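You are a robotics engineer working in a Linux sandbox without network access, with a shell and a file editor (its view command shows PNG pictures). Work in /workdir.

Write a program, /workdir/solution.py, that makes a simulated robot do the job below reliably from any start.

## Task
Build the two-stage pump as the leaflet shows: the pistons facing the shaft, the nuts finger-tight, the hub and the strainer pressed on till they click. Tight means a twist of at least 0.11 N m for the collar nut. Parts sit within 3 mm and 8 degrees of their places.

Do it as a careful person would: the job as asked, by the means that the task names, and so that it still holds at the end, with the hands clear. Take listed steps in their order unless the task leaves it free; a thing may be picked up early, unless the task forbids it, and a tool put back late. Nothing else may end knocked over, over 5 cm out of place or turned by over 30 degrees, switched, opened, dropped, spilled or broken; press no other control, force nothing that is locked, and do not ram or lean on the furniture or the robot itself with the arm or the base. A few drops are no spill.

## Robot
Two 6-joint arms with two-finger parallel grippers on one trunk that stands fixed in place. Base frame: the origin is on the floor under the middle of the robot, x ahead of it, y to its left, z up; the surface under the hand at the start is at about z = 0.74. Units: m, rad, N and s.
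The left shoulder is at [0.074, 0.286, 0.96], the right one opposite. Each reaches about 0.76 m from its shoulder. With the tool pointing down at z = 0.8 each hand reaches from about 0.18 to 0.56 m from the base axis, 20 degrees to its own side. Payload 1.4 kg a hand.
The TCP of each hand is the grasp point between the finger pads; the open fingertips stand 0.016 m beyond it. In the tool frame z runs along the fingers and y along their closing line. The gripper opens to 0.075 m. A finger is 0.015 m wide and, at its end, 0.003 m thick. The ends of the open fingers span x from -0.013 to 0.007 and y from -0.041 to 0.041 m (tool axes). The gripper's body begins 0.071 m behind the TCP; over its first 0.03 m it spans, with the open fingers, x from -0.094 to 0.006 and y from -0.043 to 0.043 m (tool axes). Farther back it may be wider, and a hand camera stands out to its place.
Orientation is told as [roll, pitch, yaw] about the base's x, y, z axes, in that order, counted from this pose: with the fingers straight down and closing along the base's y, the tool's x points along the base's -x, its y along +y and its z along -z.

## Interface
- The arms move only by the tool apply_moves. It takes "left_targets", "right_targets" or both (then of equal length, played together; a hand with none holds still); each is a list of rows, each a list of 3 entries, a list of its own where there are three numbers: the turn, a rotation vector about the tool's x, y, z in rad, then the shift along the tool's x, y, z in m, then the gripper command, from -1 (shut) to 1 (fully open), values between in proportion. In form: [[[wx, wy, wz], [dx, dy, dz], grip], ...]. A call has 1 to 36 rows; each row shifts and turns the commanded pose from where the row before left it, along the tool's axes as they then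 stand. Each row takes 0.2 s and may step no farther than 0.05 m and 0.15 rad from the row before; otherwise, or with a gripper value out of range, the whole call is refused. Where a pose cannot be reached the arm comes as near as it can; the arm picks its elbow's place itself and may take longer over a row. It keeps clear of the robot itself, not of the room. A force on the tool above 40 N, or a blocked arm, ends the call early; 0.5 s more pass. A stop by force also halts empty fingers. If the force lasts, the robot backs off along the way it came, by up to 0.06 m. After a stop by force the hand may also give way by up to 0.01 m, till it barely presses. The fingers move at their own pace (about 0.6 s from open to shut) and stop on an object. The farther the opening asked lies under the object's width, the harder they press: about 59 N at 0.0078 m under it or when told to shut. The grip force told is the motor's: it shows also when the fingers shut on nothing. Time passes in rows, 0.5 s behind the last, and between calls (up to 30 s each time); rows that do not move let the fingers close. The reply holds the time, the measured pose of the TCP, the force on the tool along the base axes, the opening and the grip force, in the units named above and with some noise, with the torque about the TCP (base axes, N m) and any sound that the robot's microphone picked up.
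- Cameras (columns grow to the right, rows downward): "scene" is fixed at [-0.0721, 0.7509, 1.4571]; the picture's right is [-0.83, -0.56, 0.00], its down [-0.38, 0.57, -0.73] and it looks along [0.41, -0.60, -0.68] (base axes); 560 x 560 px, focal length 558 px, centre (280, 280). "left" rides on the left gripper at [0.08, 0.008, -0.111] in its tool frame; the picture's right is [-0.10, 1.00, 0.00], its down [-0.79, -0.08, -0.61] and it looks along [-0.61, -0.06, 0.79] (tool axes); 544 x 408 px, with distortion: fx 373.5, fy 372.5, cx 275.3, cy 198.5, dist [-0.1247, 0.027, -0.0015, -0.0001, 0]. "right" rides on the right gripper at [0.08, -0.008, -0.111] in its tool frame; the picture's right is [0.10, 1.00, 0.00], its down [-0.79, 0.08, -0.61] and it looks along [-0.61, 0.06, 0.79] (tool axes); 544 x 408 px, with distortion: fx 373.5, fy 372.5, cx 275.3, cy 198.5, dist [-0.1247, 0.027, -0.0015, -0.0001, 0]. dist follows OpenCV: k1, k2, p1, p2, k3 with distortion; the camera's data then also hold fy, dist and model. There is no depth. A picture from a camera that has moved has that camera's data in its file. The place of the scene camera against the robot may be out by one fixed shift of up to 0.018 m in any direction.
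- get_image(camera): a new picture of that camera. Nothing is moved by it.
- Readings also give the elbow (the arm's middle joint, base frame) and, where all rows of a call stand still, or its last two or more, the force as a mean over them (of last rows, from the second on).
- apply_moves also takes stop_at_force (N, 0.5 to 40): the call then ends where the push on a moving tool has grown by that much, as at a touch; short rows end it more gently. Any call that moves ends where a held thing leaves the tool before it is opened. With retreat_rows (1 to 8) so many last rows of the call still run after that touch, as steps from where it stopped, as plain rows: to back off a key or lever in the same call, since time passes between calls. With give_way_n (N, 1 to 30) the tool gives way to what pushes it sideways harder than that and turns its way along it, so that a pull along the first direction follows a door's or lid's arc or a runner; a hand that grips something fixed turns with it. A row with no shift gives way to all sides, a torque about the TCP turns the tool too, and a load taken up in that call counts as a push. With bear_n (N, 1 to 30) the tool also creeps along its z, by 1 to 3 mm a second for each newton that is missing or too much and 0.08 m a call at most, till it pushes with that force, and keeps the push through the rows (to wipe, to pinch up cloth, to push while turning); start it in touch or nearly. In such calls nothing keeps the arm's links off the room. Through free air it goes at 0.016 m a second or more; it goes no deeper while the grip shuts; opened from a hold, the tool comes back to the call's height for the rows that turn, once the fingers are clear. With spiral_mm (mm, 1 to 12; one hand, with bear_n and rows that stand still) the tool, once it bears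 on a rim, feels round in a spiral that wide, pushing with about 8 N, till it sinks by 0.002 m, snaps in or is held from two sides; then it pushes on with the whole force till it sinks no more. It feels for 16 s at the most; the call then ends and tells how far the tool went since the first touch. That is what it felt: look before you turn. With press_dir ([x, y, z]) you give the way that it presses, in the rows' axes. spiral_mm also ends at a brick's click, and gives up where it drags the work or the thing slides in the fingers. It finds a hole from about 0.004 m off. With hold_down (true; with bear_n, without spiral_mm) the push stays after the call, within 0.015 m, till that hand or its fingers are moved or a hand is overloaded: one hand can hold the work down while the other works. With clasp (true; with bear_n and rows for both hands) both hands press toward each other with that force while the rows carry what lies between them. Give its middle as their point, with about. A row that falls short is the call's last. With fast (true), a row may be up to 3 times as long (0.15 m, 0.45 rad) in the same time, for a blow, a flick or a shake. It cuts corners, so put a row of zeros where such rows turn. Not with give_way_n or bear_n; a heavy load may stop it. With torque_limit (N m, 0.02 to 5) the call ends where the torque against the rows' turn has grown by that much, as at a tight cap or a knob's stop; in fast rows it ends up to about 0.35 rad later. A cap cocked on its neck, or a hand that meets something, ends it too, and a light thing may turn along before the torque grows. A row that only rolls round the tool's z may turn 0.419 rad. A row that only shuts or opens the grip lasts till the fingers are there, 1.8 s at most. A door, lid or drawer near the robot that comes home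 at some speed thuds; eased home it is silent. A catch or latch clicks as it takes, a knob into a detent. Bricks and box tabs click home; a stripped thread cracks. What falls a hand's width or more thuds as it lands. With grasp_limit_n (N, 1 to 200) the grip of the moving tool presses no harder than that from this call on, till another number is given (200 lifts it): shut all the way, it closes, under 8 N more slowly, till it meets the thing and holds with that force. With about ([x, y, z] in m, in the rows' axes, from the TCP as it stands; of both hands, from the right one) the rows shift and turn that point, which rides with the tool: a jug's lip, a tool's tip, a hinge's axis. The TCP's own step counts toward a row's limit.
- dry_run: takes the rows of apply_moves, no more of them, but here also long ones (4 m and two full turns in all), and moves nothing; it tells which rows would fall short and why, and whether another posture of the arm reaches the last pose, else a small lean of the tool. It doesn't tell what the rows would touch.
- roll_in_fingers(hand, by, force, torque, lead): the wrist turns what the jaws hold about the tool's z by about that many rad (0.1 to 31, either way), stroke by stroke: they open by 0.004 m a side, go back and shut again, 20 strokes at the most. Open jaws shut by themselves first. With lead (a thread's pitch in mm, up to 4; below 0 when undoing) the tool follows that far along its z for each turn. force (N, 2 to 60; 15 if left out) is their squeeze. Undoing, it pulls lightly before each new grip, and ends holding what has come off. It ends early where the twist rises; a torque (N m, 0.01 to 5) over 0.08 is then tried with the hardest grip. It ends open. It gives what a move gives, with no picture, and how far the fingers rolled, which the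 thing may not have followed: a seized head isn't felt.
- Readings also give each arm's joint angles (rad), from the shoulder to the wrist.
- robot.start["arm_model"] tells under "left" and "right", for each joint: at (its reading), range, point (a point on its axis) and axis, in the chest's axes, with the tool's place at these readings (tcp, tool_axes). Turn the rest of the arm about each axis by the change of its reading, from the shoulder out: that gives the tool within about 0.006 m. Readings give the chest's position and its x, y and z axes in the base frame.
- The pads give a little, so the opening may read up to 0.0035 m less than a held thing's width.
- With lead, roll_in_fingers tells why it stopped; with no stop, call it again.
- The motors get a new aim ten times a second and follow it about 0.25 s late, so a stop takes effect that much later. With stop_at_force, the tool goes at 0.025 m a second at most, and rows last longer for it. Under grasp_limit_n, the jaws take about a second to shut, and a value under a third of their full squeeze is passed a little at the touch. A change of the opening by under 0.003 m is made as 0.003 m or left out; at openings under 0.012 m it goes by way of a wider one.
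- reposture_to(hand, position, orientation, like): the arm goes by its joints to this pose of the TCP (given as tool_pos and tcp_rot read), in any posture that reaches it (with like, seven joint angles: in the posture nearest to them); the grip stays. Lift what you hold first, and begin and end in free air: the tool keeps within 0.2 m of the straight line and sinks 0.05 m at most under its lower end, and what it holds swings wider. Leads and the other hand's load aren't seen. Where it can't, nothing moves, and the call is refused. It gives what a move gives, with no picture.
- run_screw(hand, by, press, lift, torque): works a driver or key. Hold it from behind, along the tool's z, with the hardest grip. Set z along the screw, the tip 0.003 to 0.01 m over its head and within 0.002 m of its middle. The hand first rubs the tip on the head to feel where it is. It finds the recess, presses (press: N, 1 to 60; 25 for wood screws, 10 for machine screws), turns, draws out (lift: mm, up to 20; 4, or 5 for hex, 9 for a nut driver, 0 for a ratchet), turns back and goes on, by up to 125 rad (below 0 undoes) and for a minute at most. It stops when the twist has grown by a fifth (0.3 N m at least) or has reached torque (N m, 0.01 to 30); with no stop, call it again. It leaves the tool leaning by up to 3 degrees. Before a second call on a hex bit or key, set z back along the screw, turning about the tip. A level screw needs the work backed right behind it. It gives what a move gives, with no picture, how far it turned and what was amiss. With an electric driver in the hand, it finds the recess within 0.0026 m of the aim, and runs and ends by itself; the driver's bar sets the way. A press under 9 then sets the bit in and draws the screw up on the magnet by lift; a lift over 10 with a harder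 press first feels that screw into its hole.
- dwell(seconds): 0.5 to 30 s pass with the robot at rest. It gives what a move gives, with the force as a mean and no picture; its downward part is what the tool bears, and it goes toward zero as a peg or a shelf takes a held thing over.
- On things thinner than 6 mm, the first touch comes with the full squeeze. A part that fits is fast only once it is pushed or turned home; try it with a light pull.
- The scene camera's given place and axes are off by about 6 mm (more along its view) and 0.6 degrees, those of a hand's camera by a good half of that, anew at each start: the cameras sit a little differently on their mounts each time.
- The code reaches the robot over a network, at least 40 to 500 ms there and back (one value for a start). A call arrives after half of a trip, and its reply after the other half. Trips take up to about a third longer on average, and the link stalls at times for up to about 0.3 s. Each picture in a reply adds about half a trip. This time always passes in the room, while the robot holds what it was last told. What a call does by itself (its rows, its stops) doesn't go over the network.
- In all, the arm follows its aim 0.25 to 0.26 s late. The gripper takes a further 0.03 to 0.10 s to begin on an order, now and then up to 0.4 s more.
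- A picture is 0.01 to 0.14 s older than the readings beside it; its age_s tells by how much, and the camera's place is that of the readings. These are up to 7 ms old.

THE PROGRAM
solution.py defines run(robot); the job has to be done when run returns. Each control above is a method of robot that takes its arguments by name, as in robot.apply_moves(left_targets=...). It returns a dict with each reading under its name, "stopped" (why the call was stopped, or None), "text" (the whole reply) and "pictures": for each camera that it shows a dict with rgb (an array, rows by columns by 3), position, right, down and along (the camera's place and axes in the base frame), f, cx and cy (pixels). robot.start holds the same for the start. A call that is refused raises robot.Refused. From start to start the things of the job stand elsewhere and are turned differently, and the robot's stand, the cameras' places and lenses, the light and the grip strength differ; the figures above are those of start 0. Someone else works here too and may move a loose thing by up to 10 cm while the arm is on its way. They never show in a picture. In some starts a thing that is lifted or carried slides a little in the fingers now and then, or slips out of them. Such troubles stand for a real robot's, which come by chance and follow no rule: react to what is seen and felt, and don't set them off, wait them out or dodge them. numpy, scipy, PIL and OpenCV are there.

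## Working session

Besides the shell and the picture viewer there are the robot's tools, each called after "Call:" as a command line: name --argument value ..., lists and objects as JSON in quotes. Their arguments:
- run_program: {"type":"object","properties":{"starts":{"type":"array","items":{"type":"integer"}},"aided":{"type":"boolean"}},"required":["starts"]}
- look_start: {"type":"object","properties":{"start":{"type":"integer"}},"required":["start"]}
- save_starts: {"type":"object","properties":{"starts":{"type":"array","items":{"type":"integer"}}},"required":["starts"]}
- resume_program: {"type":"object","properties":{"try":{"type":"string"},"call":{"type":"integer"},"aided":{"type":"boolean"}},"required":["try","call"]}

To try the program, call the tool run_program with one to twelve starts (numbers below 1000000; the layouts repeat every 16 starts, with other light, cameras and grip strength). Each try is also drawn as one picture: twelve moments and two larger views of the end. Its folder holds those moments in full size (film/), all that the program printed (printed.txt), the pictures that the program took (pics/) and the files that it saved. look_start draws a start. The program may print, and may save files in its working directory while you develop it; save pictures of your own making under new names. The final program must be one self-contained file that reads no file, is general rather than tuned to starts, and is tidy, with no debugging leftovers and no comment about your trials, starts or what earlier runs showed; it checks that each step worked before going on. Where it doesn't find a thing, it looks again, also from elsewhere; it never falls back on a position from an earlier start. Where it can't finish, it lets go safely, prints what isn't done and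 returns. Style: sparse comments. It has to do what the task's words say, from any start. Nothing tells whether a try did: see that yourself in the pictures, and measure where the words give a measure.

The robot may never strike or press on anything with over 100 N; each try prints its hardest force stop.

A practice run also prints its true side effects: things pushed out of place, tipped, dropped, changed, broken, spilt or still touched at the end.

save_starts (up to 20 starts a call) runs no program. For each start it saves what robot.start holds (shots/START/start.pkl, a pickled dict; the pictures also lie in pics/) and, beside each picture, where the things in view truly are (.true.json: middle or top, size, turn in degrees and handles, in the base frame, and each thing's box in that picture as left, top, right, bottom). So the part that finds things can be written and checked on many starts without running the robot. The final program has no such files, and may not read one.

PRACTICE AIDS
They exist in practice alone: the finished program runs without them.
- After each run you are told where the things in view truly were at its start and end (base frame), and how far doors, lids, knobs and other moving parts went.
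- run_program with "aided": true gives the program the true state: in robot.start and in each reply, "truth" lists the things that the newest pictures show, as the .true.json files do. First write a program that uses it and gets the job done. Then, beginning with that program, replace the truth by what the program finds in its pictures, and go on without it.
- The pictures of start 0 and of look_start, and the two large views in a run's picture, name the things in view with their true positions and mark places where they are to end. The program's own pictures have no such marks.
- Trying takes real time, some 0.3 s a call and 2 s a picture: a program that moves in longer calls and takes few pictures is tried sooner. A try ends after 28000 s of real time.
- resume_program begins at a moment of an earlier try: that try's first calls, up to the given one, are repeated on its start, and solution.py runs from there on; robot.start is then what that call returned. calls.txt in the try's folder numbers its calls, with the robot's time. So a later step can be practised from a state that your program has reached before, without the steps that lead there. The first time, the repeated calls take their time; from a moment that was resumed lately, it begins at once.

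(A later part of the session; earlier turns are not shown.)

```bash
cd /workdir; cat src/55_detect*
```

```text
# ---------------------------------------------------------------- finding parts in a picture

EDGE_SAMPLES, TINT_SAMPLES, TILE = 56, 12, 24
SHIFTS = np.mgrid[-12:13:2, -12:13:2].reshape(2, -1).T


def spaced(weights, count):
    total = np.cumsum(weights)
    return np.searchsorted(total, (np.arange(count) + 0.5) * total[-1] / count)


@functools.cache
def looks(kind, rest, elevation):
    """Poses of a resting part at many turns, with the edges and tints that a camera on the -x side sees of each."""
    shape, pose = kind.shape, kind.rests[rest]
    period = 2 * math.pi if rest else 0 if kind is PLATE else kind.period
    step = 0.0055 if period < math.pi else 0.004 if (kind, rest) == (SHAFT, 1) else 0.008
    count = int(period * max(shape.radius, 0.02) / step) + 1
    rows = []
    for yaw in np.arange(count) * period / count:
        placed = flat(yaw=yaw) @ pose
        middle = carry(placed, shape.middle)
        eye = carry(inv(placed), middle + 0.27 * rot(Y * elevation * DEG) @ -X)
        edges = shape.outline(eye)
        length = norm(np.cross(shape.tangents[edges], unit(eye - shape.points[edges])))
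        edges = edges[spaced(shape.weights[edges] ** 2 * length, EDGE_SAMPLES)]
        tints = shape.true_colours(eye, placed[2, :3])
        tints = tints if len(tints) else np.array([0])
        tints = tints[spaced(np.bincount(shape.patches[tints])[shape.patches[tints]] ** -0.7, TINT_SAMPLES)]
        points = carry(placed, np.vstack([shape.points[edges], shape.spots[tints]])) - middle
        rows.append((shifted(placed, -middle), middle[2], points, shape.tangents[edges] @ placed[:3, :3].T,
                     shape.colours[tints]))
    return [np.array(column) for column in zip(*rows)]


def glare(kind, lying):
    """A lying shaft mirrors the mat, so less of its outline shows."""
    return 0.06 * bool(kind is SHAFT and lying)


def unexplained(view, known):
    """The picture's layers without the edges of the known solids."""
    layers = view.layers()
    marks = np.zeros((8, *layers.shape[1:]), np.uint8)
    for shape, pose in known:
        _, _, pixels, normals, _ = view.edges(shape, pose)
        marks[layer_of(normals), pixels[:, 1].round().astype(int), pixels[:, 0].round().astype(int)] = 1
    marks = np.array([cv2.dilate(mark, np.ones((7, 7))) for mark in marks]) > 0
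    marks = marks | np.roll(marks, 1, 0) | np.roll(marks, -1, 0)
    layers[:8][marks] = np.minimum(layers[:8][marks], 0.15)
    layers[8:] -= 1
    return layers


def suspects(view, wanted, known, area, level=TABLE):
    """Rough poses about that level, with scores, at which the wanted (kind, rest) pairs match the picture."""
    view = view.shrunk(min(1.0, (view.pose[2, 3] - level) / 0.26))
    layers, eye, border = unexplained(view, known), view.pose[:3, 3], 16
    busy = cv2.blur((layers[:8].max(0) > 0.6).astype(np.float32), (2 * TILE, 2 * TILE)) > 0.05
    layers = np.pad(layers.astype(np.float32), ((0, 0), (border, border), (border, border)))
    strides = np.array([1, layers.shape[2]])
    weights = np.r_[np.full(EDGE_SAMPLES, 1 / EDGE_SAMPLES), np.full(TINT_SAMPLES, 0.3 / TINT_SAMPLES)].astype(np.float32)
    tiles = np.mgrid[TILE // 2:busy.shape[1]:TILE, TILE // 2:busy.shape[0]:TILE].reshape(2, -1).T
    tiles = tiles[busy[tiles[:, 1], tiles[:, 0]]]
    spots, found = view.on_level(tiles, level + 0.012), []
    for tile, spot in zip(tiles, spots):
        ray = unit(spot - eye)
        if norm(spot - eye) > 0.43 or not area(spot):
            continue
        bearing = flat(yaw=math.atan2(ray[1], ray[0]))
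        sets = [looks(kind, rest, 8 * round(math.asin(-ray[2]) / DEG / 8)) for kind, rest in wanted]
        poses, heights, points, tangents, tints = (np.concatenate(column) for column in zip(*sets))
        heights = heights + level + 0.003
        points = carry(bearing, points) + (eye + ray * ((heights - eye[2]) / ray[2])[:, None])[:, None]
        pixels, normals, _ = view.normals(points[:, :EDGE_SAMPLES], carry(bearing, tangents))
        pixels = np.concatenate([pixels, view.pixels(points[:, EDGE_SAMPLES:])], 1)
        seen = view.shows(pixels, 0)
        cells = np.round(pixels + border).astype(int) @ strides + np.c_[layer_of(normals), tints] * layers[0].size
        cells = np.where(seen, cells, 0)
        scores = np.einsum("ij,ijk->ik", weights * seen, layers.take(cells[..., None] + SHIFTS @ strides, mode="clip"))
        scores /= np.maximum(seen @ weights / weights.sum(), 0.7)[:, None]
        first = 0
        for (kind, rest), one in zip(wanted, sets):
            own = scores[first:first + len(one[0])]
            k, shift = np.unravel_index(own.argmax(), own.shape)
            if own[k, shift] > 0.38 - glare(kind, rest):
                middle = view.on_level(tile + SHIFTS[shift], heights[first + k])[0]
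                found.append((own[k, shift], kind, rest, shifted(bearing @ poses[first + k], middle)))
            first += len(own)
    kept = []
    for suspect in sorted(found, key=lambda row: -row[0]):
        score, kind, rest, pose = suspect
        middle = carry(pose, kind.shape.middle)
        near = [other for other in kept if norm(carry(other[3], other[1].shape.middle) - middle) < 0.014]
        odd = rest >= kind.usual
        if odd and (sum(other[2] >= other[1].usual for other in kept) > 11 or sum(other[1] is kind for other in near) > 3):
            continue
        if not any(other[1:3] == (kind, rest) or other[0] > score + 0.15 for other in near):
            kept.append(suspect)
    return kept


def tint_match(view, kind, pose, others):
    """How well the part's coloured faces show their colours; the worst face counts most."""
    shape = kind.shape
    index = shape.true_colours(carry(inv(pose), view.pose[:3, 3]), pose[2, :3])
    index = index[view.clear(carry(pose, shape.spots[index] + shape.spot_normals[index] * 1.5 * MM), others)]
    columns, rows = view.pixels(carry(pose, shape.spots[index])).T.round().astype(int)
    shown = view.tints[shape.colours[index] - WARM, rows % view.rgb.shape[0], columns % view.rgb.shape[1]]
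    patches = shape.patches[index]
    return min([(shown[patches == patch].sum() + 3) / ((patches == patch).sum() + 3) for patch in set(patches)] + [1])


def refit(view, kind, pose, others, spread):
    """Fits a resting part whose place is known to about `spread` mm."""
    about = frame(carry(pose, kind.shape.middle))
    far = 2.6 * spread * MM * view.focal[0] / norm(about[:3, 3] - view.pose[:3, 3])
    reaches = [reach for reach in (12, 7, 4) if reach < far] + [3, 2]
    if tilt_of(pose) < LEVEL:
        sigma = sizes((spread, spread, 2), (0, 0, 6 if kind.period and kind is not PLATE else 0))
        return Fit([(view, kind.shape, pose, others)], about, sigma, reaches)
    sigma = sizes((spread, spread, 3), 6)
    rolled = [pose @ flat(yaw=spin) for spin in turns(72 if kind is SHAFT else 360)]
    fits = [Fit([(view, kind.shape, pose, others)], about, sigma, [max(reaches[0], 6), *reaches[1:]]) for pose in rolled]
    best, pose = max(zip(fits, rolled), key=lambda pair: pair[0].quality)
    for _ in range(2 if best.quality > 0.22 else 0):
        fit = best_fit([(view, kind.shape, best.move @ pose, others)], about, sigma, (4, 3, 2), scatter(sizes(1.5, 3), 7))
        gain, fit.move = fit.quality - best.quality, fit.move @ best.move
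        best = fit
        if gain < 0.03:
            break
    return best


def spin_scores(view, marks, poses, others):
    """How much of the marks is seen in the picture, for each of their poses."""
    scores = []
    for pose in poses:
        _, _, pixels, normals, weight = view.edges(marks, pose, others)
        offsets, strength = view.crossings(pixels, normals, 2) if len(weight) else (np.zeros((0, 1)), 0)
        scores.append(weight @ ((strength * np.exp(-0.5 * offsets ** 2)).max(1) - 0.15))
    return np.array(scores)


def spin_plate(view, part, others):
    """Turns the port plate's model till its holes lie on those in the pictures."""
    yaws, level = np.arange(120) * 3 * DEG, part.pose @ flat(yaw=-yaw_of(part.pose))
    boss = [(PLATE_BOSS, part.pose)]
    part.spins = 0.7 * part.spins + spin_scores(view, PLATE_HOLES, [level @ flat(yaw=yaw) for yaw in yaws], others + boss)
    part.pose = level @ flat(yaw=yaws[part.spins.argmax()])
    part.pose = Fit([(view, PLATE_HOLES, part.pose, others + boss)], part.pose, sizes(0, (0, 0, 2)), (3, 2)).move @ part.pose


def candidates(view, scene, floor_for):
    """Kinds and rough poses for the loose parts in a picture."""
    eye, kinds = view.pose[:3, 3], [kind for kind in KINDS if len(scene.fitted(kind)) < kind.count]
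    astray = [(kind, rest) for kind in kinds if kind in scene.astray for rest in range(len(kind.rests))]
    found = suspects(view, [(kind, rest) for kind in kinds for rest in range(kind.usual)], scene.fixed(), scene.in_reach)
    if astray:
        known = scene.solids([part for part in scene.loose() if part.kind in scene.astray and not (part.upright and part.belief > 3)])
        found += suspects(view, astray, known, scene.in_reach)
        for level in TABLE + np.array([0.045, 0.08]):
            found += suspects(view, astray, known, lambda spot: scene.floor.grown(15)[scene.floor.cells(spot)] > level - 0.02, level)
    for _, kind, _, rough in found:
        roughs = [rough]
        if kind is PISTON and tilt_of(rough) < LEVEL or kind is STRAINER and abs(rough[2, 2]) < 0.1:
            roughs.append(turned(rough, Z * math.pi, carry(rough, X * -1.5 * MM if kind is PISTON else kind.shape.middle)))
        yield from ((kind, pose) for rough in roughs for pose in scene.footings(kind, rough, eye, floor_for(kind)))
    for part in scene.loose():
        if not part.upright and norm(part.middle - eye) < 0.36 and view.shows(view.pixels(part.middle[None])).all():
            yield part.kind, part.pose


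def sightings(view, scene):
    """The loose parts that a picture shows, the surest first."""
    known, found, eye, floor_for = scene.fixed(), [], view.pose[:3, 3], functools.cache(scene.floor_for)
    for kind, placed in candidates(view, scene, floor_for):
        fit = refit(view, kind, placed, known, 2)
        if tilt_of(placed) > LEVEL and fit.quality > 0.25:
            pose = fit.move @ placed
            bedded = floor_for(kind).bed(pose, kind.cloud, eye - carry(pose, kind.shape.middle))
            if norm(bedded[:3, 3] - pose[:3, 3]) > 3 * MM:
                fit, placed = refit(view, kind, bedded, known, 2), bedded
        part = Part(kind, fit.move @ placed)
        part.lift, part.range = fit.state[2], norm(part.middle - eye)
        match = min(fit.quality, fit.weakest + 0.12) + glare(kind, tilt_of(placed) > 1)
        part.belief = (match - 0.25) * math.sqrt(min(fit.count, 500)) / 5
        if tilt_of(placed) > LEVEL:
            part.belief *= 0.9 * (not part.upright)
        if part.belief > 0.25:
            part.belief *= min(1, 1.4 * tint_match(view, kind, part.pose, known)) ** 2
            found += [part] * bool(part.belief > 0.25)
    kept = []
    for part in sorted(found, key=lambda part: -part.belief):
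        cloud = carry(part.pose, part.kind.cloud)
        outlines = [cv2.convexHull(view.pixels(carry(other.pose, other.kind.shape.hull)).astype(np.float32))
                    for other in kept if other.kind is not BOARD or part.kind is BOARD or part.middle[2] < TABLE + 0.02]
        samples = view.pixels(cloud[::max(1, len(cloud) // 40)]).tolist()
        if np.mean([any(cv2.pointPolygonTest(outline, sample, False) > 0 for outline in outlines) for sample in samples]) < 0.45:
            kept.append(part)
    return kept


def take_stock(view, scene, close=False):
    """Updates the loose parts by a picture; a close one is trusted over what was known. Returns those it shows."""
    seen, shifts = [], []
    for new in sightings(view, scene):
        new.pose = shifted(new.pose, -Z * new.lift * new.upright)
        twins = [part for part in scene.guesses if part.kind is new.kind and part not in seen and not part.fitted
                 and norm(part.middle - new.middle) < 0.018 and part.pose[:3, 2] @ new.pose[:3, 2] > 0.9
                 and part.upright == new.upright]
        part = twins[0] if twins else new
        if twins:
            shifts += [new.middle - part.middle] * bool(new.upright and new.range < 0.3)
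            if new.range < part.range or close and new.range < 0.3:
                spin = yaw_of(inv(new.pose) @ part.pose) * new.upright
                rest = wrap(spin, part.kind.period) if part.kind.period and part.kind is not PLATE else 0
                part.pose = new.pose @ flat(yaw=spin - rest)
                part.range = new.range
            part.belief, part.lift = min(part.belief + new.belief, 5), new.lift
        else:
            scene.guesses.append(new)
        if part.kind is PLATE:
            new.spins = part.spins
            spin_plate(view, new, scene.fixed())
            part.spins, part.pose = new.spins, part.pose @ flat(yaw=yaw_of(inv(part.pose) @ new.pose))
        seen.append(part)
    for part in [part for part in scene.guesses if not part.fitted and part not in seen]:
        if close and shifts and norm(part.middle - view.tool[:3, 3]) < 0.16 and not scene.by_pump(part):
            part.pose = shifted(part.pose, np.median(shifts, 0) * [1, 1, 0])
        others = scene.solids([part] + [other for other in scene.parts if other not in seen and not other.fitted
                                        and norm(other.middle - part.middle) < 0.02])
        if norm(part.middle - view.pose[:3, 3]) < 0.36 and view.clear(carry(part.pose, part.kind.crown), others).mean() > 0.85:
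            if refit(view, part.kind, part.pose, others, 3).quality < 0.35 - glare(part.kind, not part.upright):
                part.belief = part.belief * 0.4 - 0.3
    scene.sort_out()
    return seen
```

```bash
cd /workdir; cat src/60_plan*
```

```text
# ---------------------------------------------------------------- choosing arm, grasp and pose

PITCHES = [0, 7, 14, 20, 25, 29, 33, 40]
BARE = Relief()


class Seat:
    """Where a part belongs. On its way down it has to find a hole or pin `mouth` mm above the goal. A light push
    may leave it `short` mm above the goal, and the fingers may be held up by `leeway` mm. The goals move with the
    `anchor`, if there is one."""

    def __init__(self, kind, goals, mouth, short=2.5, leeway=0, anchor=None):
        self.kind, self.goals, self.anchor = kind, np.array(goals), anchor
        self.mouth, self.short, self.leeway = mouth * MM, short * MM, leeway * MM

    def nearest(self, pose):
        return self.goals[norm(gaps(self.goals, pose[None])).argmin()]

    def follow(self, change):
        if self.kind is SHAFT:
            self.goals = self.goals @ flat(yaw=-yaw_of(change))
        else:
            self.goals = change @ self.goals


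class Plan:
    def __init__(self, cost, arm, part, grasp, goal):
        self.cost, self.arm, self.part, self.grasp, self.goal, self.final = cost, arm, part, grasp, goal, False


def cheapest(plans):
    return min((plan for plan in plans if plan and plan.cost < np.inf), key=lambda plan: plan.cost, default=None)


@functools.cache
def level_grasps(kind):
    grip, grasps = kind.grips[0], []
    for pitch in PITCHES + [-12, -24]:
        grasps += grip.grasps(grip.yaws, pitch * DEG)
        grasps += grip.grasps(grip.yaws, pitch * DEG, rise=5 * MM, price=0.4) * (kind is PISTON)
    return grasps


@functools.cache
def rough_grasps(kind):
    """Also shallow, steep and lopsided ones, which do for fetching a part from an awkward place."""
    grasps, first = list(level_grasps(kind)), kind.grips[0]
    for pitch in (46, 52, 60, -36):
        grasps += first.grasps(first.yaws, pitch * DEG)
    for grip in kind.grips:
        for flip in (0, math.pi)[:1 if len(grip.yaws) > 30 else 2]:
            for pitch in (0, 14, 26, 38, -14):
                for rise in (0, 11.5 * MM - grip.low)[:1 + (grip.low < 10 * MM)]:
                    grasps += grip.grasps(grip.yaws, pitch * DEG, 0, flip, rise, 1.0)
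        for flip in (0, math.pi):
            for pitch in (0, 14, 26, 36, -14, -26):
                for roll in (7, 13, 20, 27, 33):
                    grasps += grip.grasps(grip.yaws, pitch * DEG, roll * DEG, flip, 0, 1.5 + (roll / 22) ** 2)
    return grasps


@functools.cache
def hooks(kind):
    """Poses with the shut fingertips in the part's bore."""
    grasps = []
    for pitch in (0, 14, 26, 36, -14, -26):
        for roll in (0, 12, 20, 27, 33, 39, -12, -20, -27, -33, -39):
            rotation = rot(X * roll * DEG) @ rot(-Y * pitch * DEG) @ DOWN
            hook = Grasp(frame(Z * (kind.bore - 2 * MM) - rotation[:, 2] * TIP, rotation), 0.0, 0.0, (roll / 30) ** 2)
            grasps += [hook.moved(flat(yaw=yaw)) for yaw in turns(15)]
    return grasps


def grasps_of(part, rough=False):
    if part.upright:
        return rough_grasps(part.kind) if rough else level_grasps(part.kind)
    if tilt_of(part.pose) < 30 * DEG:
        return rough_grasps(part.kind)
    grasps = [grasp for grip in part.kind.grips for grasp in grip.side_grasps(-part.pose[2, :3])]
    own = Relief([carry(part.pose, part.kind.skin)])
    free = crowding(part.pose @ poses_of(grasps), [grasp.opening + MM for grasp in grasps], own) < np.inf
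    return [grasp for grasp, able in zip(grasps, free) if able] + rough_grasps(part.kind) * (tilt_of(part.pose) < 1)


def poses_of(grasps):
    return np.array([grasp.pose for grasp in grasps]).reshape(-1, 4, 4)


def lean_cost(poses):
    pitch = np.arcsin(np.clip(-poses[:, 2, 0], -1, 1))
    return np.where(pitch < -0.02, 0.3 + np.abs(pitch / (36 * DEG)) ** 2, np.abs(pitch / (28 * DEG)) ** 2.3)


def strain(arm, poses, lift=0.0):
    """A cost for nearing the arm's limits at the poses and up to `lift` above them; infinite beyond them."""
    joints, room = arm.chain.solve(poses)
    able = np.flatnonzero(room > 0)
    if len(able) and np.any(lift):
        raised = poses[able].copy()
        raised[:, 2, 3] += np.broadcast_to(lift, len(poses))[able]
        room[able] = np.minimum(room[able], arm.chain.solve(raised, joints[able])[1] + 0.03)
    awkward = 0.08 * joints[:, 5] ** 2 + 0.5 * (joints[:, 4] - 1.57) ** 2
    return np.where(room > 0, 4 * np.maximum(0.3 - room, 0) + awkward, np.inf)


def crowding(poses, openings, relief, leeway=0.0):
    """A cost for how near the hand comes to things at the poses; infinite where it would touch."""
    cost = np.where(relief.rise(poses, BODY_SKIN, 6) < leeway - 4 * MM, 0.0, np.inf)
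    for side, skin in FINGER_SKINS.items():
        fingers = poses.copy()
        fingers[:, :3, 3] += poses[:, :3, 1] * side * np.reshape(openings, (-1, 1)) / 2
        for margin, price in ((1.5, np.inf), (3, 1.0), (6, 0.4), (10, 0.15)):
            able = np.flatnonzero(np.isfinite(cost))
            cost[able[relief.rise(fingers[able], skin, margin) > leeway]] += price
    return cost


def bare_costs(place, grasps):
    """The cost of each grasp for a part at that place on an empty table, whatever the arm."""
    poses = place @ poses_of(grasps)
    return lean_cost(poses) + crowding(poses, [grasp.opening for grasp in grasps], BARE) + 99 * (poses[:, 2, 2] > -0.4)


def pose_costs(arm, kind, places, grasps, others, leeway=0.0):
    """For each place of a part (rows) and each grasp (columns), the cost of having the hand there."""
    poses = (places[:, None] @ poses_of(grasps)).reshape(-1, 4, 4)
    cost = np.full(len(poses), np.inf)
    away = poses[:, :2, 3] - arm.chain.shoulder[:2]
    spin = np.arctan2(-poses[:, 0, 1], poses[:, 1, 1]) - np.arctan2(away[:, 1], away[:, 0])
    able = np.flatnonzero((poses[:, 2, 2] < -0.4) & (np.cos(spin) > -0.6) & (norm(away - 0.25 * poses[:, :2, 2]) < 0.56))
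    lift = np.repeat(others.rise(places, kind.cloud, MARGIN), len(grasps))[able]
    cost[able] = strain(arm, poses[able], np.maximum(lift, 0.02) + HEADROOM) + lean_cost(poses[able])
    able = np.flatnonzero(np.isfinite(cost))
    cost[able] += crowding(poses[able], np.tile([grasp.opening for grasp in grasps], len(places))[able], others, leeway)
    for failure in arm.failures:
        gap = gaps(poses[able], failure[None])
        cost[able] += 1.2 * (norm(gap[:, :2]) < 0.02) * (norm(gap[:, 3:]) < 0.4)
    return cost.reshape(len(places), len(grasps))


class Planner:
    def __init__(self, arms, scene):
        self.arms, self.scene = arms, scene

    @staticmethod
    def picks(arm, part, grasps, others):
        """Those of the grasps by which the arm can take the part, the cheapest first, and their costs."""
        cost = pose_costs(arm, part.kind, part.pose[None], grasps, others)[0] + [grasp.price for grasp in grasps]
        able = np.flatnonzero(np.isfinite(cost))
        eyes = (part.pose @ poses_of([grasps[k] for k in able]) @ arm.mount)[:, :3, 3]
        near, far = (others.hides(eyes + Z * height, part.middle + Z * 4 * MM) for height in (0.018, 0.045))
        cost[able] += 0.6 * near + 0.6 * far + 2 * (near & far)
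        order = able[np.argsort(cost[able])]
        return [grasps[k] for k in order], cost[order]

    def effort(self, part, others, rough=True):
        return min(min(self.picks(arm, part, grasps_of(part, rough), others)[1], default=np.inf) for arm in self.arms)

    def move(self, part, goals, extra=0.0, leeway=0.0, most=200, rough=False):
        """The cheapest way to take the part to one of the goals, each of which has its own extra cost."""
        others, plans = self.scene.relief([part]), []
        for arm in self.arms:
            grasps, picks = self.picks(arm, part, grasps_of(part, rough), others)
            if len(grasps) and len(goals):
                best = np.argsort(picks + bare_costs(goals[0], grasps))[:most]
                grasps, picks = [grasps[k] for k in best], picks[best]
                cost = pose_costs(arm, part.kind, goals, grasps, others, leeway) + picks + np.reshape(extra, (-1, 1))
                goal, grasp = np.unravel_index(cost.argmin(), cost.shape)
                plans.append(Plan(cost.min(), arm, part, grasps[grasp], goals[goal]))
        return cheapest(plans)

    def place(self, arm, goals, extra=0.0, leeway=0.0):
        """The cheapest goal for what the arm holds, as it holds it."""
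        part, grasp = arm.load, Grasp(inv(arm.hold), arm.width, arm.passing - MM)
        if len(goals) == 0:
            return None
        cost = pose_costs(arm, part.kind, goals, [grasp], self.scene.relief([part]), leeway)[:, 0] + extra
        return cheapest([Plan(cost.min(), arm, part, grasp, goals[cost.argmin()])])

    def stands(self, part, tilt=0.0):
        """Poses on free table at that tilt, with a cost for each."""
        spots, room = self.scene.free_spots(part)
        reach = norm(spots[:, None] - [arm.chain.shoulder[:2] for arm in self.arms])
        cost = 20 * np.maximum(0.06 - room, 0) + 5 * np.abs(reach - 0.36).min(1) + norm(spots - part.middle[:2]) / 2
        chosen = []
        for bias in (0, 8 * np.maximum(reach.max(1) - 0.42, 0), 4 * norm(spots - part.middle[:2])):
            for _ in range(min(4, len(spots))):
                chosen.append(np.argmin(cost + bias + 9 * (norm(spots[:, None] - spots[chosen]) < 0.05).any(1)))
        yaws, rest = turns(30), part.kind.rest(righted(part.pose, tilt) if tilt else np.eye(3))
        poses = [flat(*spots[k], TABLE, yaw) @ rest for k in chosen for yaw in yaws]
        return np.array(poses).reshape(-1, 4, 4), np.repeat(cost[chosen], len(yaws))

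    def stages(self, part, seat):
        """Upright poses on free table, with the cost of going on from each to the seat."""
        kind, others, grasps = part.kind, self.scene.relief([part]), level_grasps(part.kind)
        stands, cost = self.stands(part)
        rest = np.full(len(stands), np.inf)
        for arm in self.arms if len(stands) else ():
            seating = pose_costs(arm, kind, seat.goals, grasps, others, seat.leeway).min(0)
            best = np.argsort(seating)[:16]
            rest = np.minimum(rest, (pose_costs(arm, kind, stands, [grasps[k] for k in best], others) + seating[best]).min(1))
        best = np.argsort(cost + rest)[:min(70, np.isfinite(rest).sum())]
        return stands[best], (cost + rest)[best]

    def staging(self, part, seat):
        return self.move(part, *self.stages(part, seat), most=40, rough=True)

    def dragging(self, part, _):
        """The cheapest way to drag a flat part straight over the table to where it is easier to take."""
        kind, others, plans = part.kind, self.scene.relief([part]), []
        if not (kind.bore and part.upright):
            return None
        steps = polar(np.arange(1, 13)[:, None] * 0.012, turns(15))
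        places = np.array([frame(np.r_[step, 0]) @ part.pose for step in steps.reshape(-1, 2)])
        free = np.cumprod((others.rise(places, kind.cloud, 4.5) < 2 * MM).reshape(steps.shape[:2]), 0).ravel() > 0
        onward = np.full(len(places), np.inf)
        for arm in self.arms:
            onward[free] = np.minimum(onward[free], pose_costs(arm, kind, places[free], level_grasps(kind)[::3], others).min(1))
        for arm in self.arms:
            for hook, price in list(zip(*self.picks(arm, part, hooks(kind), others)))[:24]:
                way = np.full(len(places), np.inf)
                way[free] = pose_costs(arm, kind, places[free], [hook], others)[:, 0] + hook.price
                way = np.maximum.accumulate(np.maximum(way, price).reshape(steps.shape[:2])) + 6 * norm(steps)
                cost = way.ravel() + onward
                plans.append(Plan(cost.min(), arm, part, hook, places[cost.argmin()]))
        return cheapest(plans)

    def tipping(self, part, _):
        """The cheapest way to turn a tumbled part so far that it will fall on toward upright."""
        tilt = tilt_of(part.pose) - 70 * DEG
        if tilt > (0.6 if part.kind in (SHAFT, STRAINER) else 0.1):
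            return self.move(part, *self.stands(part, tilt), most=24)
        return None

    def relaying(self, part, _):
        """The cheapest way to lay a lying part where it is easier to stand up."""
        (stands, cost), others = self.stands(part, tilt_of(part.pose)), self.scene.relief([part])
        if tilt_of(part.pose) < 30 * DEG or len(stands) == 0:
            return None
        grasps = grasps_of(Part(part.kind, stands[0]))
        effort = bare_costs(stands[0], grasps) + bare_costs(flat(z=TABLE), grasps) + [grasp.price for grasp in grasps]
        righting = [grasps[k] for k in np.argsort(effort)[:24]]
        cost += np.min([pose_costs(arm, part.kind, stands, righting, others).min(1, initial=np.inf) for arm in self.arms], 0)
        return self.move(part, stands, cost, most=24)

    def clearing(self, part, _):
        """The cheapest way to set aside a neighbour that keeps the hand off the part."""
        plans, now = [], self.effort(part, self.scene.relief([part]))
        for other in self.scene.loose():
            if now > 3 and other is not part and other.kind is not BOARD and norm(other.middle - part.middle) < 0.2:
                then = self.effort(part, self.scene.relief([part, other]))
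                if then < now - 2:
                    stands, cost = self.stands(other, tilt_of(other.pose) * (not other.upright))
                    far = norm(stands[:, :2, 3] - part.middle[:2]) > 0.15
                    plans.append(self.move(other, stands[far], cost[far] + then, most=24, rough=True))
        return cheapest(plans)

    def shut_in(self, part):
        """Whether a loose part would be hard to take once the pump has grown."""
        grid = slab(-0.06, 0.06, -0.06, 0.06, 0.103)
        built = [carry(self.scene.pump, grid[norm(grid[:, :2]) < 0.06]), carry(self.scene.on_pump(z=107), HUB.skin)]
        now = self.scene.relief([part])
        later = Relief(built, now)
        return (part.kind not in (BOARD, IDLER, SHAFT) and self.effort(part, later, False) > 3
                and self.effort(part, later) > max(self.effort(part, now) + 1, 4))

    def choose(self, seat, parts, direct=True):
        """The next move toward filling the seat with one of the parts."""
        best = cheapest(self.move(part, seat.goals, leeway=seat.leeway) for part in parts if direct and part.upright)
        if best:
            best.final = True
        detours = {self.staging: 2.0, self.dragging: 3.5, self.clearing: 6.0, self.tipping: 8.0, self.relaying: 16.0}
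        for detour, price in detours.items():
            if not best or best.cost > price + 2:
                plan = cheapest(detour(part, seat) for part in parts)
                if plan:
                    plan.cost += price
                    best = cheapest([best, plan])
        return best
```

```bash
cd /workdir; cat src/70_survey*
```

```text
# ---------------------------------------------------------------- looking around

def heading_of(arm, point):
    away = np.asarray(point)[:2] - arm.chain.shoulder[:2]
    return math.atan2(away[1], away[0])


def gaze(arm, point, height, rotation):
    """The tool pose at that height from which the camera sees the point beside the fingertips."""
    ray, eye = rotation @ [-0.42, 0, 0.91], rotation @ arm.mount[:3, 3]
    return frame(point - ray * (point[2] - height - eye[2]) / ray[2] - eye, rotation)


def leaning(heading, yaw, outward, sideways=0.0):
    return rot(Z * heading) @ rot([sideways, -outward, 0]) @ rot(Z * yaw) @ DOWN


def scan_for_pump(view):
    """Likely poses of the pump housing, the best first."""
    offsets = np.mgrid[-0.16:0.16:0.004, -0.2:0.2:0.004].reshape(2, -1).T
    found, layers = [], view.layers()
    for yaw in np.arange(-20, 21, 5) * DEG:
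        pose = flat(0.45, 0.04, TABLE, yaw)
        _, points, _, normals, _ = (column[::4] for column in view.edges(HOUSING, pose))
        pixels = view.pixels(points + np.pad(offsets, ((0, 0), (0, 1)))[:, None])
        cell = np.clip(np.round(pixels), 0, np.array(view.rgb.shape[1::-1]) - 1).astype(int)
        score = (layers[layer_of(normals), cell[..., 1], cell[..., 0]] * view.shows(pixels)).mean(1)
        for _ in range(3):
            k = score.argmax()
            found.append((score[k], shifted(pose, np.r_[offsets[k], 0])))
            score[norm(offsets - offsets[k]) < 0.015] = -1
    return [pose for _, pose in sorted(found, key=lambda pair: -pair[0])[:10]]


class Survey:
    """Finds the pump, measures both arms against it, and finds the parts."""

    def __init__(self, arms, scene):
        self.arms, self.scene, self.views, self.round = arms, scene, [], 0
        self.blanket = Relief([slab(0.1, 0.7, -0.7, 0.7, 0.86), slab(0.66, 0.9, -0.7, 0.7, 0.95),
                               slab(0.71, 0.9, -0.7, 0.7, 1.05)], scene.ground)

    def cover(self):
        """Heights that also clear the parts whose places aren't known."""
        return self.blanket if self.scene.pump is None else Relief(self.scene.skins(()), self.blanket)

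    def park(self, arm, relief):
        heading = math.copysign(55 * DEG, arm.chain.shoulder[1])
        pose = frame(np.r_[arm.chain.shoulder[:2] + polar(0.27, heading), 0.96], leaning(heading, 0, 0.1))
        if norm(arm.pose[:3, 3] - pose[:3, 3]) > 0.03:
            arm.travel(pose, relief)

    def make_way(self, arm, relief):
        for other in self.arms:
            if other is not arm:
                self.park(other, relief)

    def visit(self, arm, pose):
        """The view from a tool pose, or None if the arm can't get there."""
        for known in (False, True)[:1 + bool(self.scene.parts)]:
            with contextlib.suppress(Trouble):
                relief = self.scene.relief() if known else self.cover()
                self.make_way(arm, relief)
                arm.travel(pose, relief)
                return arm.look()
        return None

    def peek(self, arm, point, yaw, height, outward=0.0, sideways=0.0):
        poses = np.array([gaze(arm, point, height, leaning(heading_of(arm, point), yaw * DEG, outward + more, sideways))
                          for more in np.arange(0, 0.5, 0.05)])
        able = np.flatnonzero(arm.chain.solve(poses)[1] > 0.05)
        return self.visit(arm, poses[able[0]]) if len(able) else None

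    def measure_camera(self, arm):
        views = [arm.look()]
        for width in (0.04, 0.015):
            arm.open(width)
            views.append(arm.look())
        quality = arm.find_mount(views)
        note("mount", arm.side, quality, untwist(inv(arm.told_mount) @ arm.mount) * 1e3)  #dbg
        arm.open(0)
        arm.sight = arm.look()

    def first_sight(self, arm, view):
        """Fits the pump while the arm's errors are still unknown."""
        fits = []
        for pose in scan_for_pump(view):
            about = pose @ frame(Z * 0.03)
            fit = best_fit([(view, HOUSING, pose, ())], about, sizes(20, 4), (12, 8, 5, 3, 2), scatter(sizes(4, 3), 4), 0.55)
            fits.append((fit.quality, fit.move @ pose))
            if fit.quality > 0.55:
                break
        quality, pose = max(fits, key=lambda pair: pair[0])
        note("first sight", arm.side, quality, untwist(pose))  #dbg
        if quality < 0.47:
            return False
        if self.scene.pump is None:
            self.scene.pump = flat(*pose[:2, 3], TABLE, yaw_of(pose))
        fit = Fit([(view, HOUSING, pose, ())], frame(view.tool[:3, 3]), sizes(10, 3), (3, 2))
        arm.chain.learn(view.joints, view.reading, self.scene.pump @ inv(fit.move @ pose) @ view.tool, fit.info)
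        return True

    def measure_arm(self, arm):
        rounds = [(0, 0.96, 0.15, 0), (-45, 0.89, 0.45, 0.1), (-90, 0.95, 0.1, -0.12), (-50, 0.9, -0.1, 0.12),
                  (-5, 0.89, 0.4, -0.12), (40, 0.97, 0.35, 0.15), (90, 0.9, 0.2, -0.05), (35, 0.9, 0.0, -0.12)]
        for stance in rounds:
            view = self.peek(arm, np.r_[(0.45, 0.04) if self.scene.pump is None else self.scene.pump[:2, 3], 0.78], *stance)
            if not view:
                continue
            self.views.append(view)
            if not arm.chain.sightings:
                self.first_sight(arm, view)
                continue
            fit = best_fit([(view, HOUSING, self.scene.pump, ())], frame(view.tool[:3, 3]), sizes(10, 2),
                           (12, 8, 5, 3, 2), scatter(sizes(3, 1), 8), 0.55)
            note("pump", arm.side, fit.quality, fit.state * 1e3)  #dbg
            if fit.quality > 0.45:
                arm.adjust(view, fit)
        if len(arm.chain.sightings) < 4:
            raise Failure("the pump housing can't be found")

    def centre_on_robot(self):
        """Moves the pump in the model to where it leaves the shoulders at their given places."""
        given = np.array([arm.chain.shoulder for arm in self.arms])
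        found = np.array([carry(arm.chain.base, arm.chain.shoulder) for arm in self.arms])
        turn = wrap(math.atan2(*np.diff(given, axis=0)[0, 1::-1]) - math.atan2(*np.diff(found, axis=0)[0, 1::-1]))
        move = flat(*given.mean(0)[:2], 0, turn) @ flat(*-found.mean(0)[:2])
        self.scene.pump = move @ self.scene.pump
        for arm in self.arms:
            arm.chain.rebase(move)
            arm.offset = np.eye(4)

    def worth(self, view, spots):
        """How well a view shows each of the spots."""
        rays = view.pose[:3, 3] - spots
        seen = view.shows(view.pixels(spots + 0.02 * np.array([X, Y, -X, -Y, 2 * Z])[:, None])).all(0)
        seen &= view.clear(spots, [(HOUSING, self.scene.pump)])
        return seen * np.minimum(1, (0.31 / norm(rays)) ** 2 * unit(rays)[:, 2] / 0.8) * (norm(rays) < 0.4)

    def viewpoints(self, spots, need):
        """Arms and tool poses that show each of the spots as well as it needs."""
        options, worth = [], []
        for arm in self.arms:
            poses = np.array([frame(np.r_[arm.chain.shoulder[:2] + polar(radius, heading), 0.91],
                                    leaning(heading, yaw * DEG, outward))
                              for heading in (np.arange(-90, 91, 15) + 6 * self.round % 15) * DEG
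                              for radius in (0.2, 0.27, 0.34, 0.41, 0.48)
                              for yaw in np.arange(-80, 81, 40) + 17 * self.round % 40 - 17 for outward in (-0.25, 0, 0.25)])
            view = copy.copy(arm.sight)
            for pose in poses[(self.blanket.rise(poses, hand_cloud(0), MARGIN) < -0.01) & (strain(arm, poses) < 0.9)]:
                view.pose = pose @ arm.mount
                options.append((arm, pose))
                worth.append(self.worth(view, spots))
        worth, chosen = np.array(worth), []
        while (gain := np.minimum(worth, need).sum(1)).max() > 0.012 * len(spots):
            chosen.append(options[gain.argmax()])
            need = np.maximum(need - worth[gain.argmax()], 0)
            worth[gain.argmax()] = 0
        note("views", len(chosen), need.mean(), (need > 0.3).mean())  #dbg
        return sorted(chosen, key=lambda option: -heading_of(option[0], option[1][:, 3]) * option[0].chain.shoulder[1])

    def locate(self, arm, view, shift=3, turn=1):
        """Corrects the tool's pose by the pump, if the view shows enough of it."""
        scene = self.scene
        marks = [(HOUSING, scene.pump)] + [part.solid for kind in (PLATE, CARRIER) for part in scene.fitted(kind)]
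        if not view.shows(view.pixels(carry(scene.pump, HOUSING.points[::20]))).mean() > 0.15:
            return False
        others = self.nearby(arm, view)
        sights = [(view, shape, pose, [other for other in others if other[1] is not pose]) for shape, pose in marks]
        sigma = sizes(shift, turn)
        fit = best_fit(sights, frame(view.tool[:3, 3]), sigma, (9, 4, 2), scatter(sigma * 0.6, 4), 0.5)
        note("  pump", fit.quality, fit.count, fit.state * 1e3, fit.spread * 1e3)  #dbg
        found = fit.quality > 0.42 and fit.weakest > 0.25 and fit.count > 60
        if found:
            arm.adjust(view, fit)
        show(view, "pump", sights)  #dbg
        return found

    def nearby(self, arm, view, without=()):
        """The solids that may hide something in this arm's view."""
        held = [(arm.load.kind.shape, view.tool @ arm.hold)] if arm.load and arm.load not in without else []
        return held + [solid for solid in self.scene.solids([arm.load, *without])
                       if norm(solid[1][:2, 3] - view.tool[:2, 3]) < 0.16 + solid[0].radius]

    def tour(self, spots, need, done):
        """Looks over the spots till `done()` says that it is enough."""
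        chosen = self.viewpoints(spots, need)
        self.round += 1
        for arm in sorted(self.arms, key=lambda arm: -sum(owner is arm for owner, _ in chosen)):
            for pose in (pose for owner, pose in chosen if owner is arm and not done()):
                if view := self.visit(arm, pose):
                    self.locate(arm, view)
                    take_stock(view, self.scene)
                    show(view, "stock", [(view, *part.solid, ()) for part in self.scene.loose()])  #dbg
        return done()

    def spots(self, centre=(0.44, 0.03), span=(0.24, 0.53)):
        grid = np.mgrid[-span[0]:span[0]:0.025, -span[1]:span[1]:0.025].reshape(2, -1).T + centre
        grid = grid[np.array([self.scene.in_reach(spot) for spot in grid])]
        return np.c_[grid, self.scene.floor.heights[self.scene.floor.cells(grid)] + 0.012]

    def find_parts(self):
        scene, spots = self.scene, self.spots()
        need = np.full(len(spots), 0.75)
        while self.views:
            view = self.views.pop()
            view.arm.place(view)
            if len(self.views) % 2 and self.locate(view.arm, view):
                take_stock(view, scene)
                need = np.maximum(need - self.worth(view, spots) * 0.7, 0)
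        for attempt in range(3):
            scene.astray = set(scene.missing() if attempt > 1 else ())
            if self.tour(spots, need, lambda: not scene.missing()):
                break
            note("missing", [kind.name for kind in scene.missing()])  #dbg
            need = np.full(len(spots), 0.9)
        corners = carry(scene.pump, HOUSING.hull)[:, :2]
        scene.patch = ConvexHull(np.vstack([corners] + [part.middle[:2] for part in scene.parts])).equations

    def review(self, part):
        """Looks afresh at a part and what is around it."""
        spots = self.spots(part.middle[:2], (0.05, 0.05))
        for other in self.scene.loose():
            other.range = np.inf
        if len(spots):
            self.tour(spots, np.full(len(spots), 1.0), lambda: False)

    def search(self, kind, place):
        """Looks for a part that has gone: first around its last place, then everywhere."""
        def done():
            return kind not in self.scene.missing()

        self.scene.astray.add(kind)
        note("SEARCH", kind.name, place)  #dbg
        for spots in (self.spots(place[:2], (0.08, 0.08)), self.spots(place[:2], (0.15, 0.15)), self.spots(), self.spots()):
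            if done() or len(spots) and self.tour(spots, np.full(len(spots), 1.3), done):
                return
        if not self.scene.loose(kind):
            raise Failure(f"no {kind.name} can be found")

    def calibrate(self):
        for arm in self.arms:
            self.park(arm, self.blanket)
            self.measure_camera(arm)
        for arm in self.arms:
            self.measure_arm(arm)
        for _ in range(3):
            self.centre_on_robot()
        self.scene.sort_out()
        note("pump at", untwist(self.scene.pump), [arm.chain.errors * 1e3 for arm in self.arms])  #dbg
```

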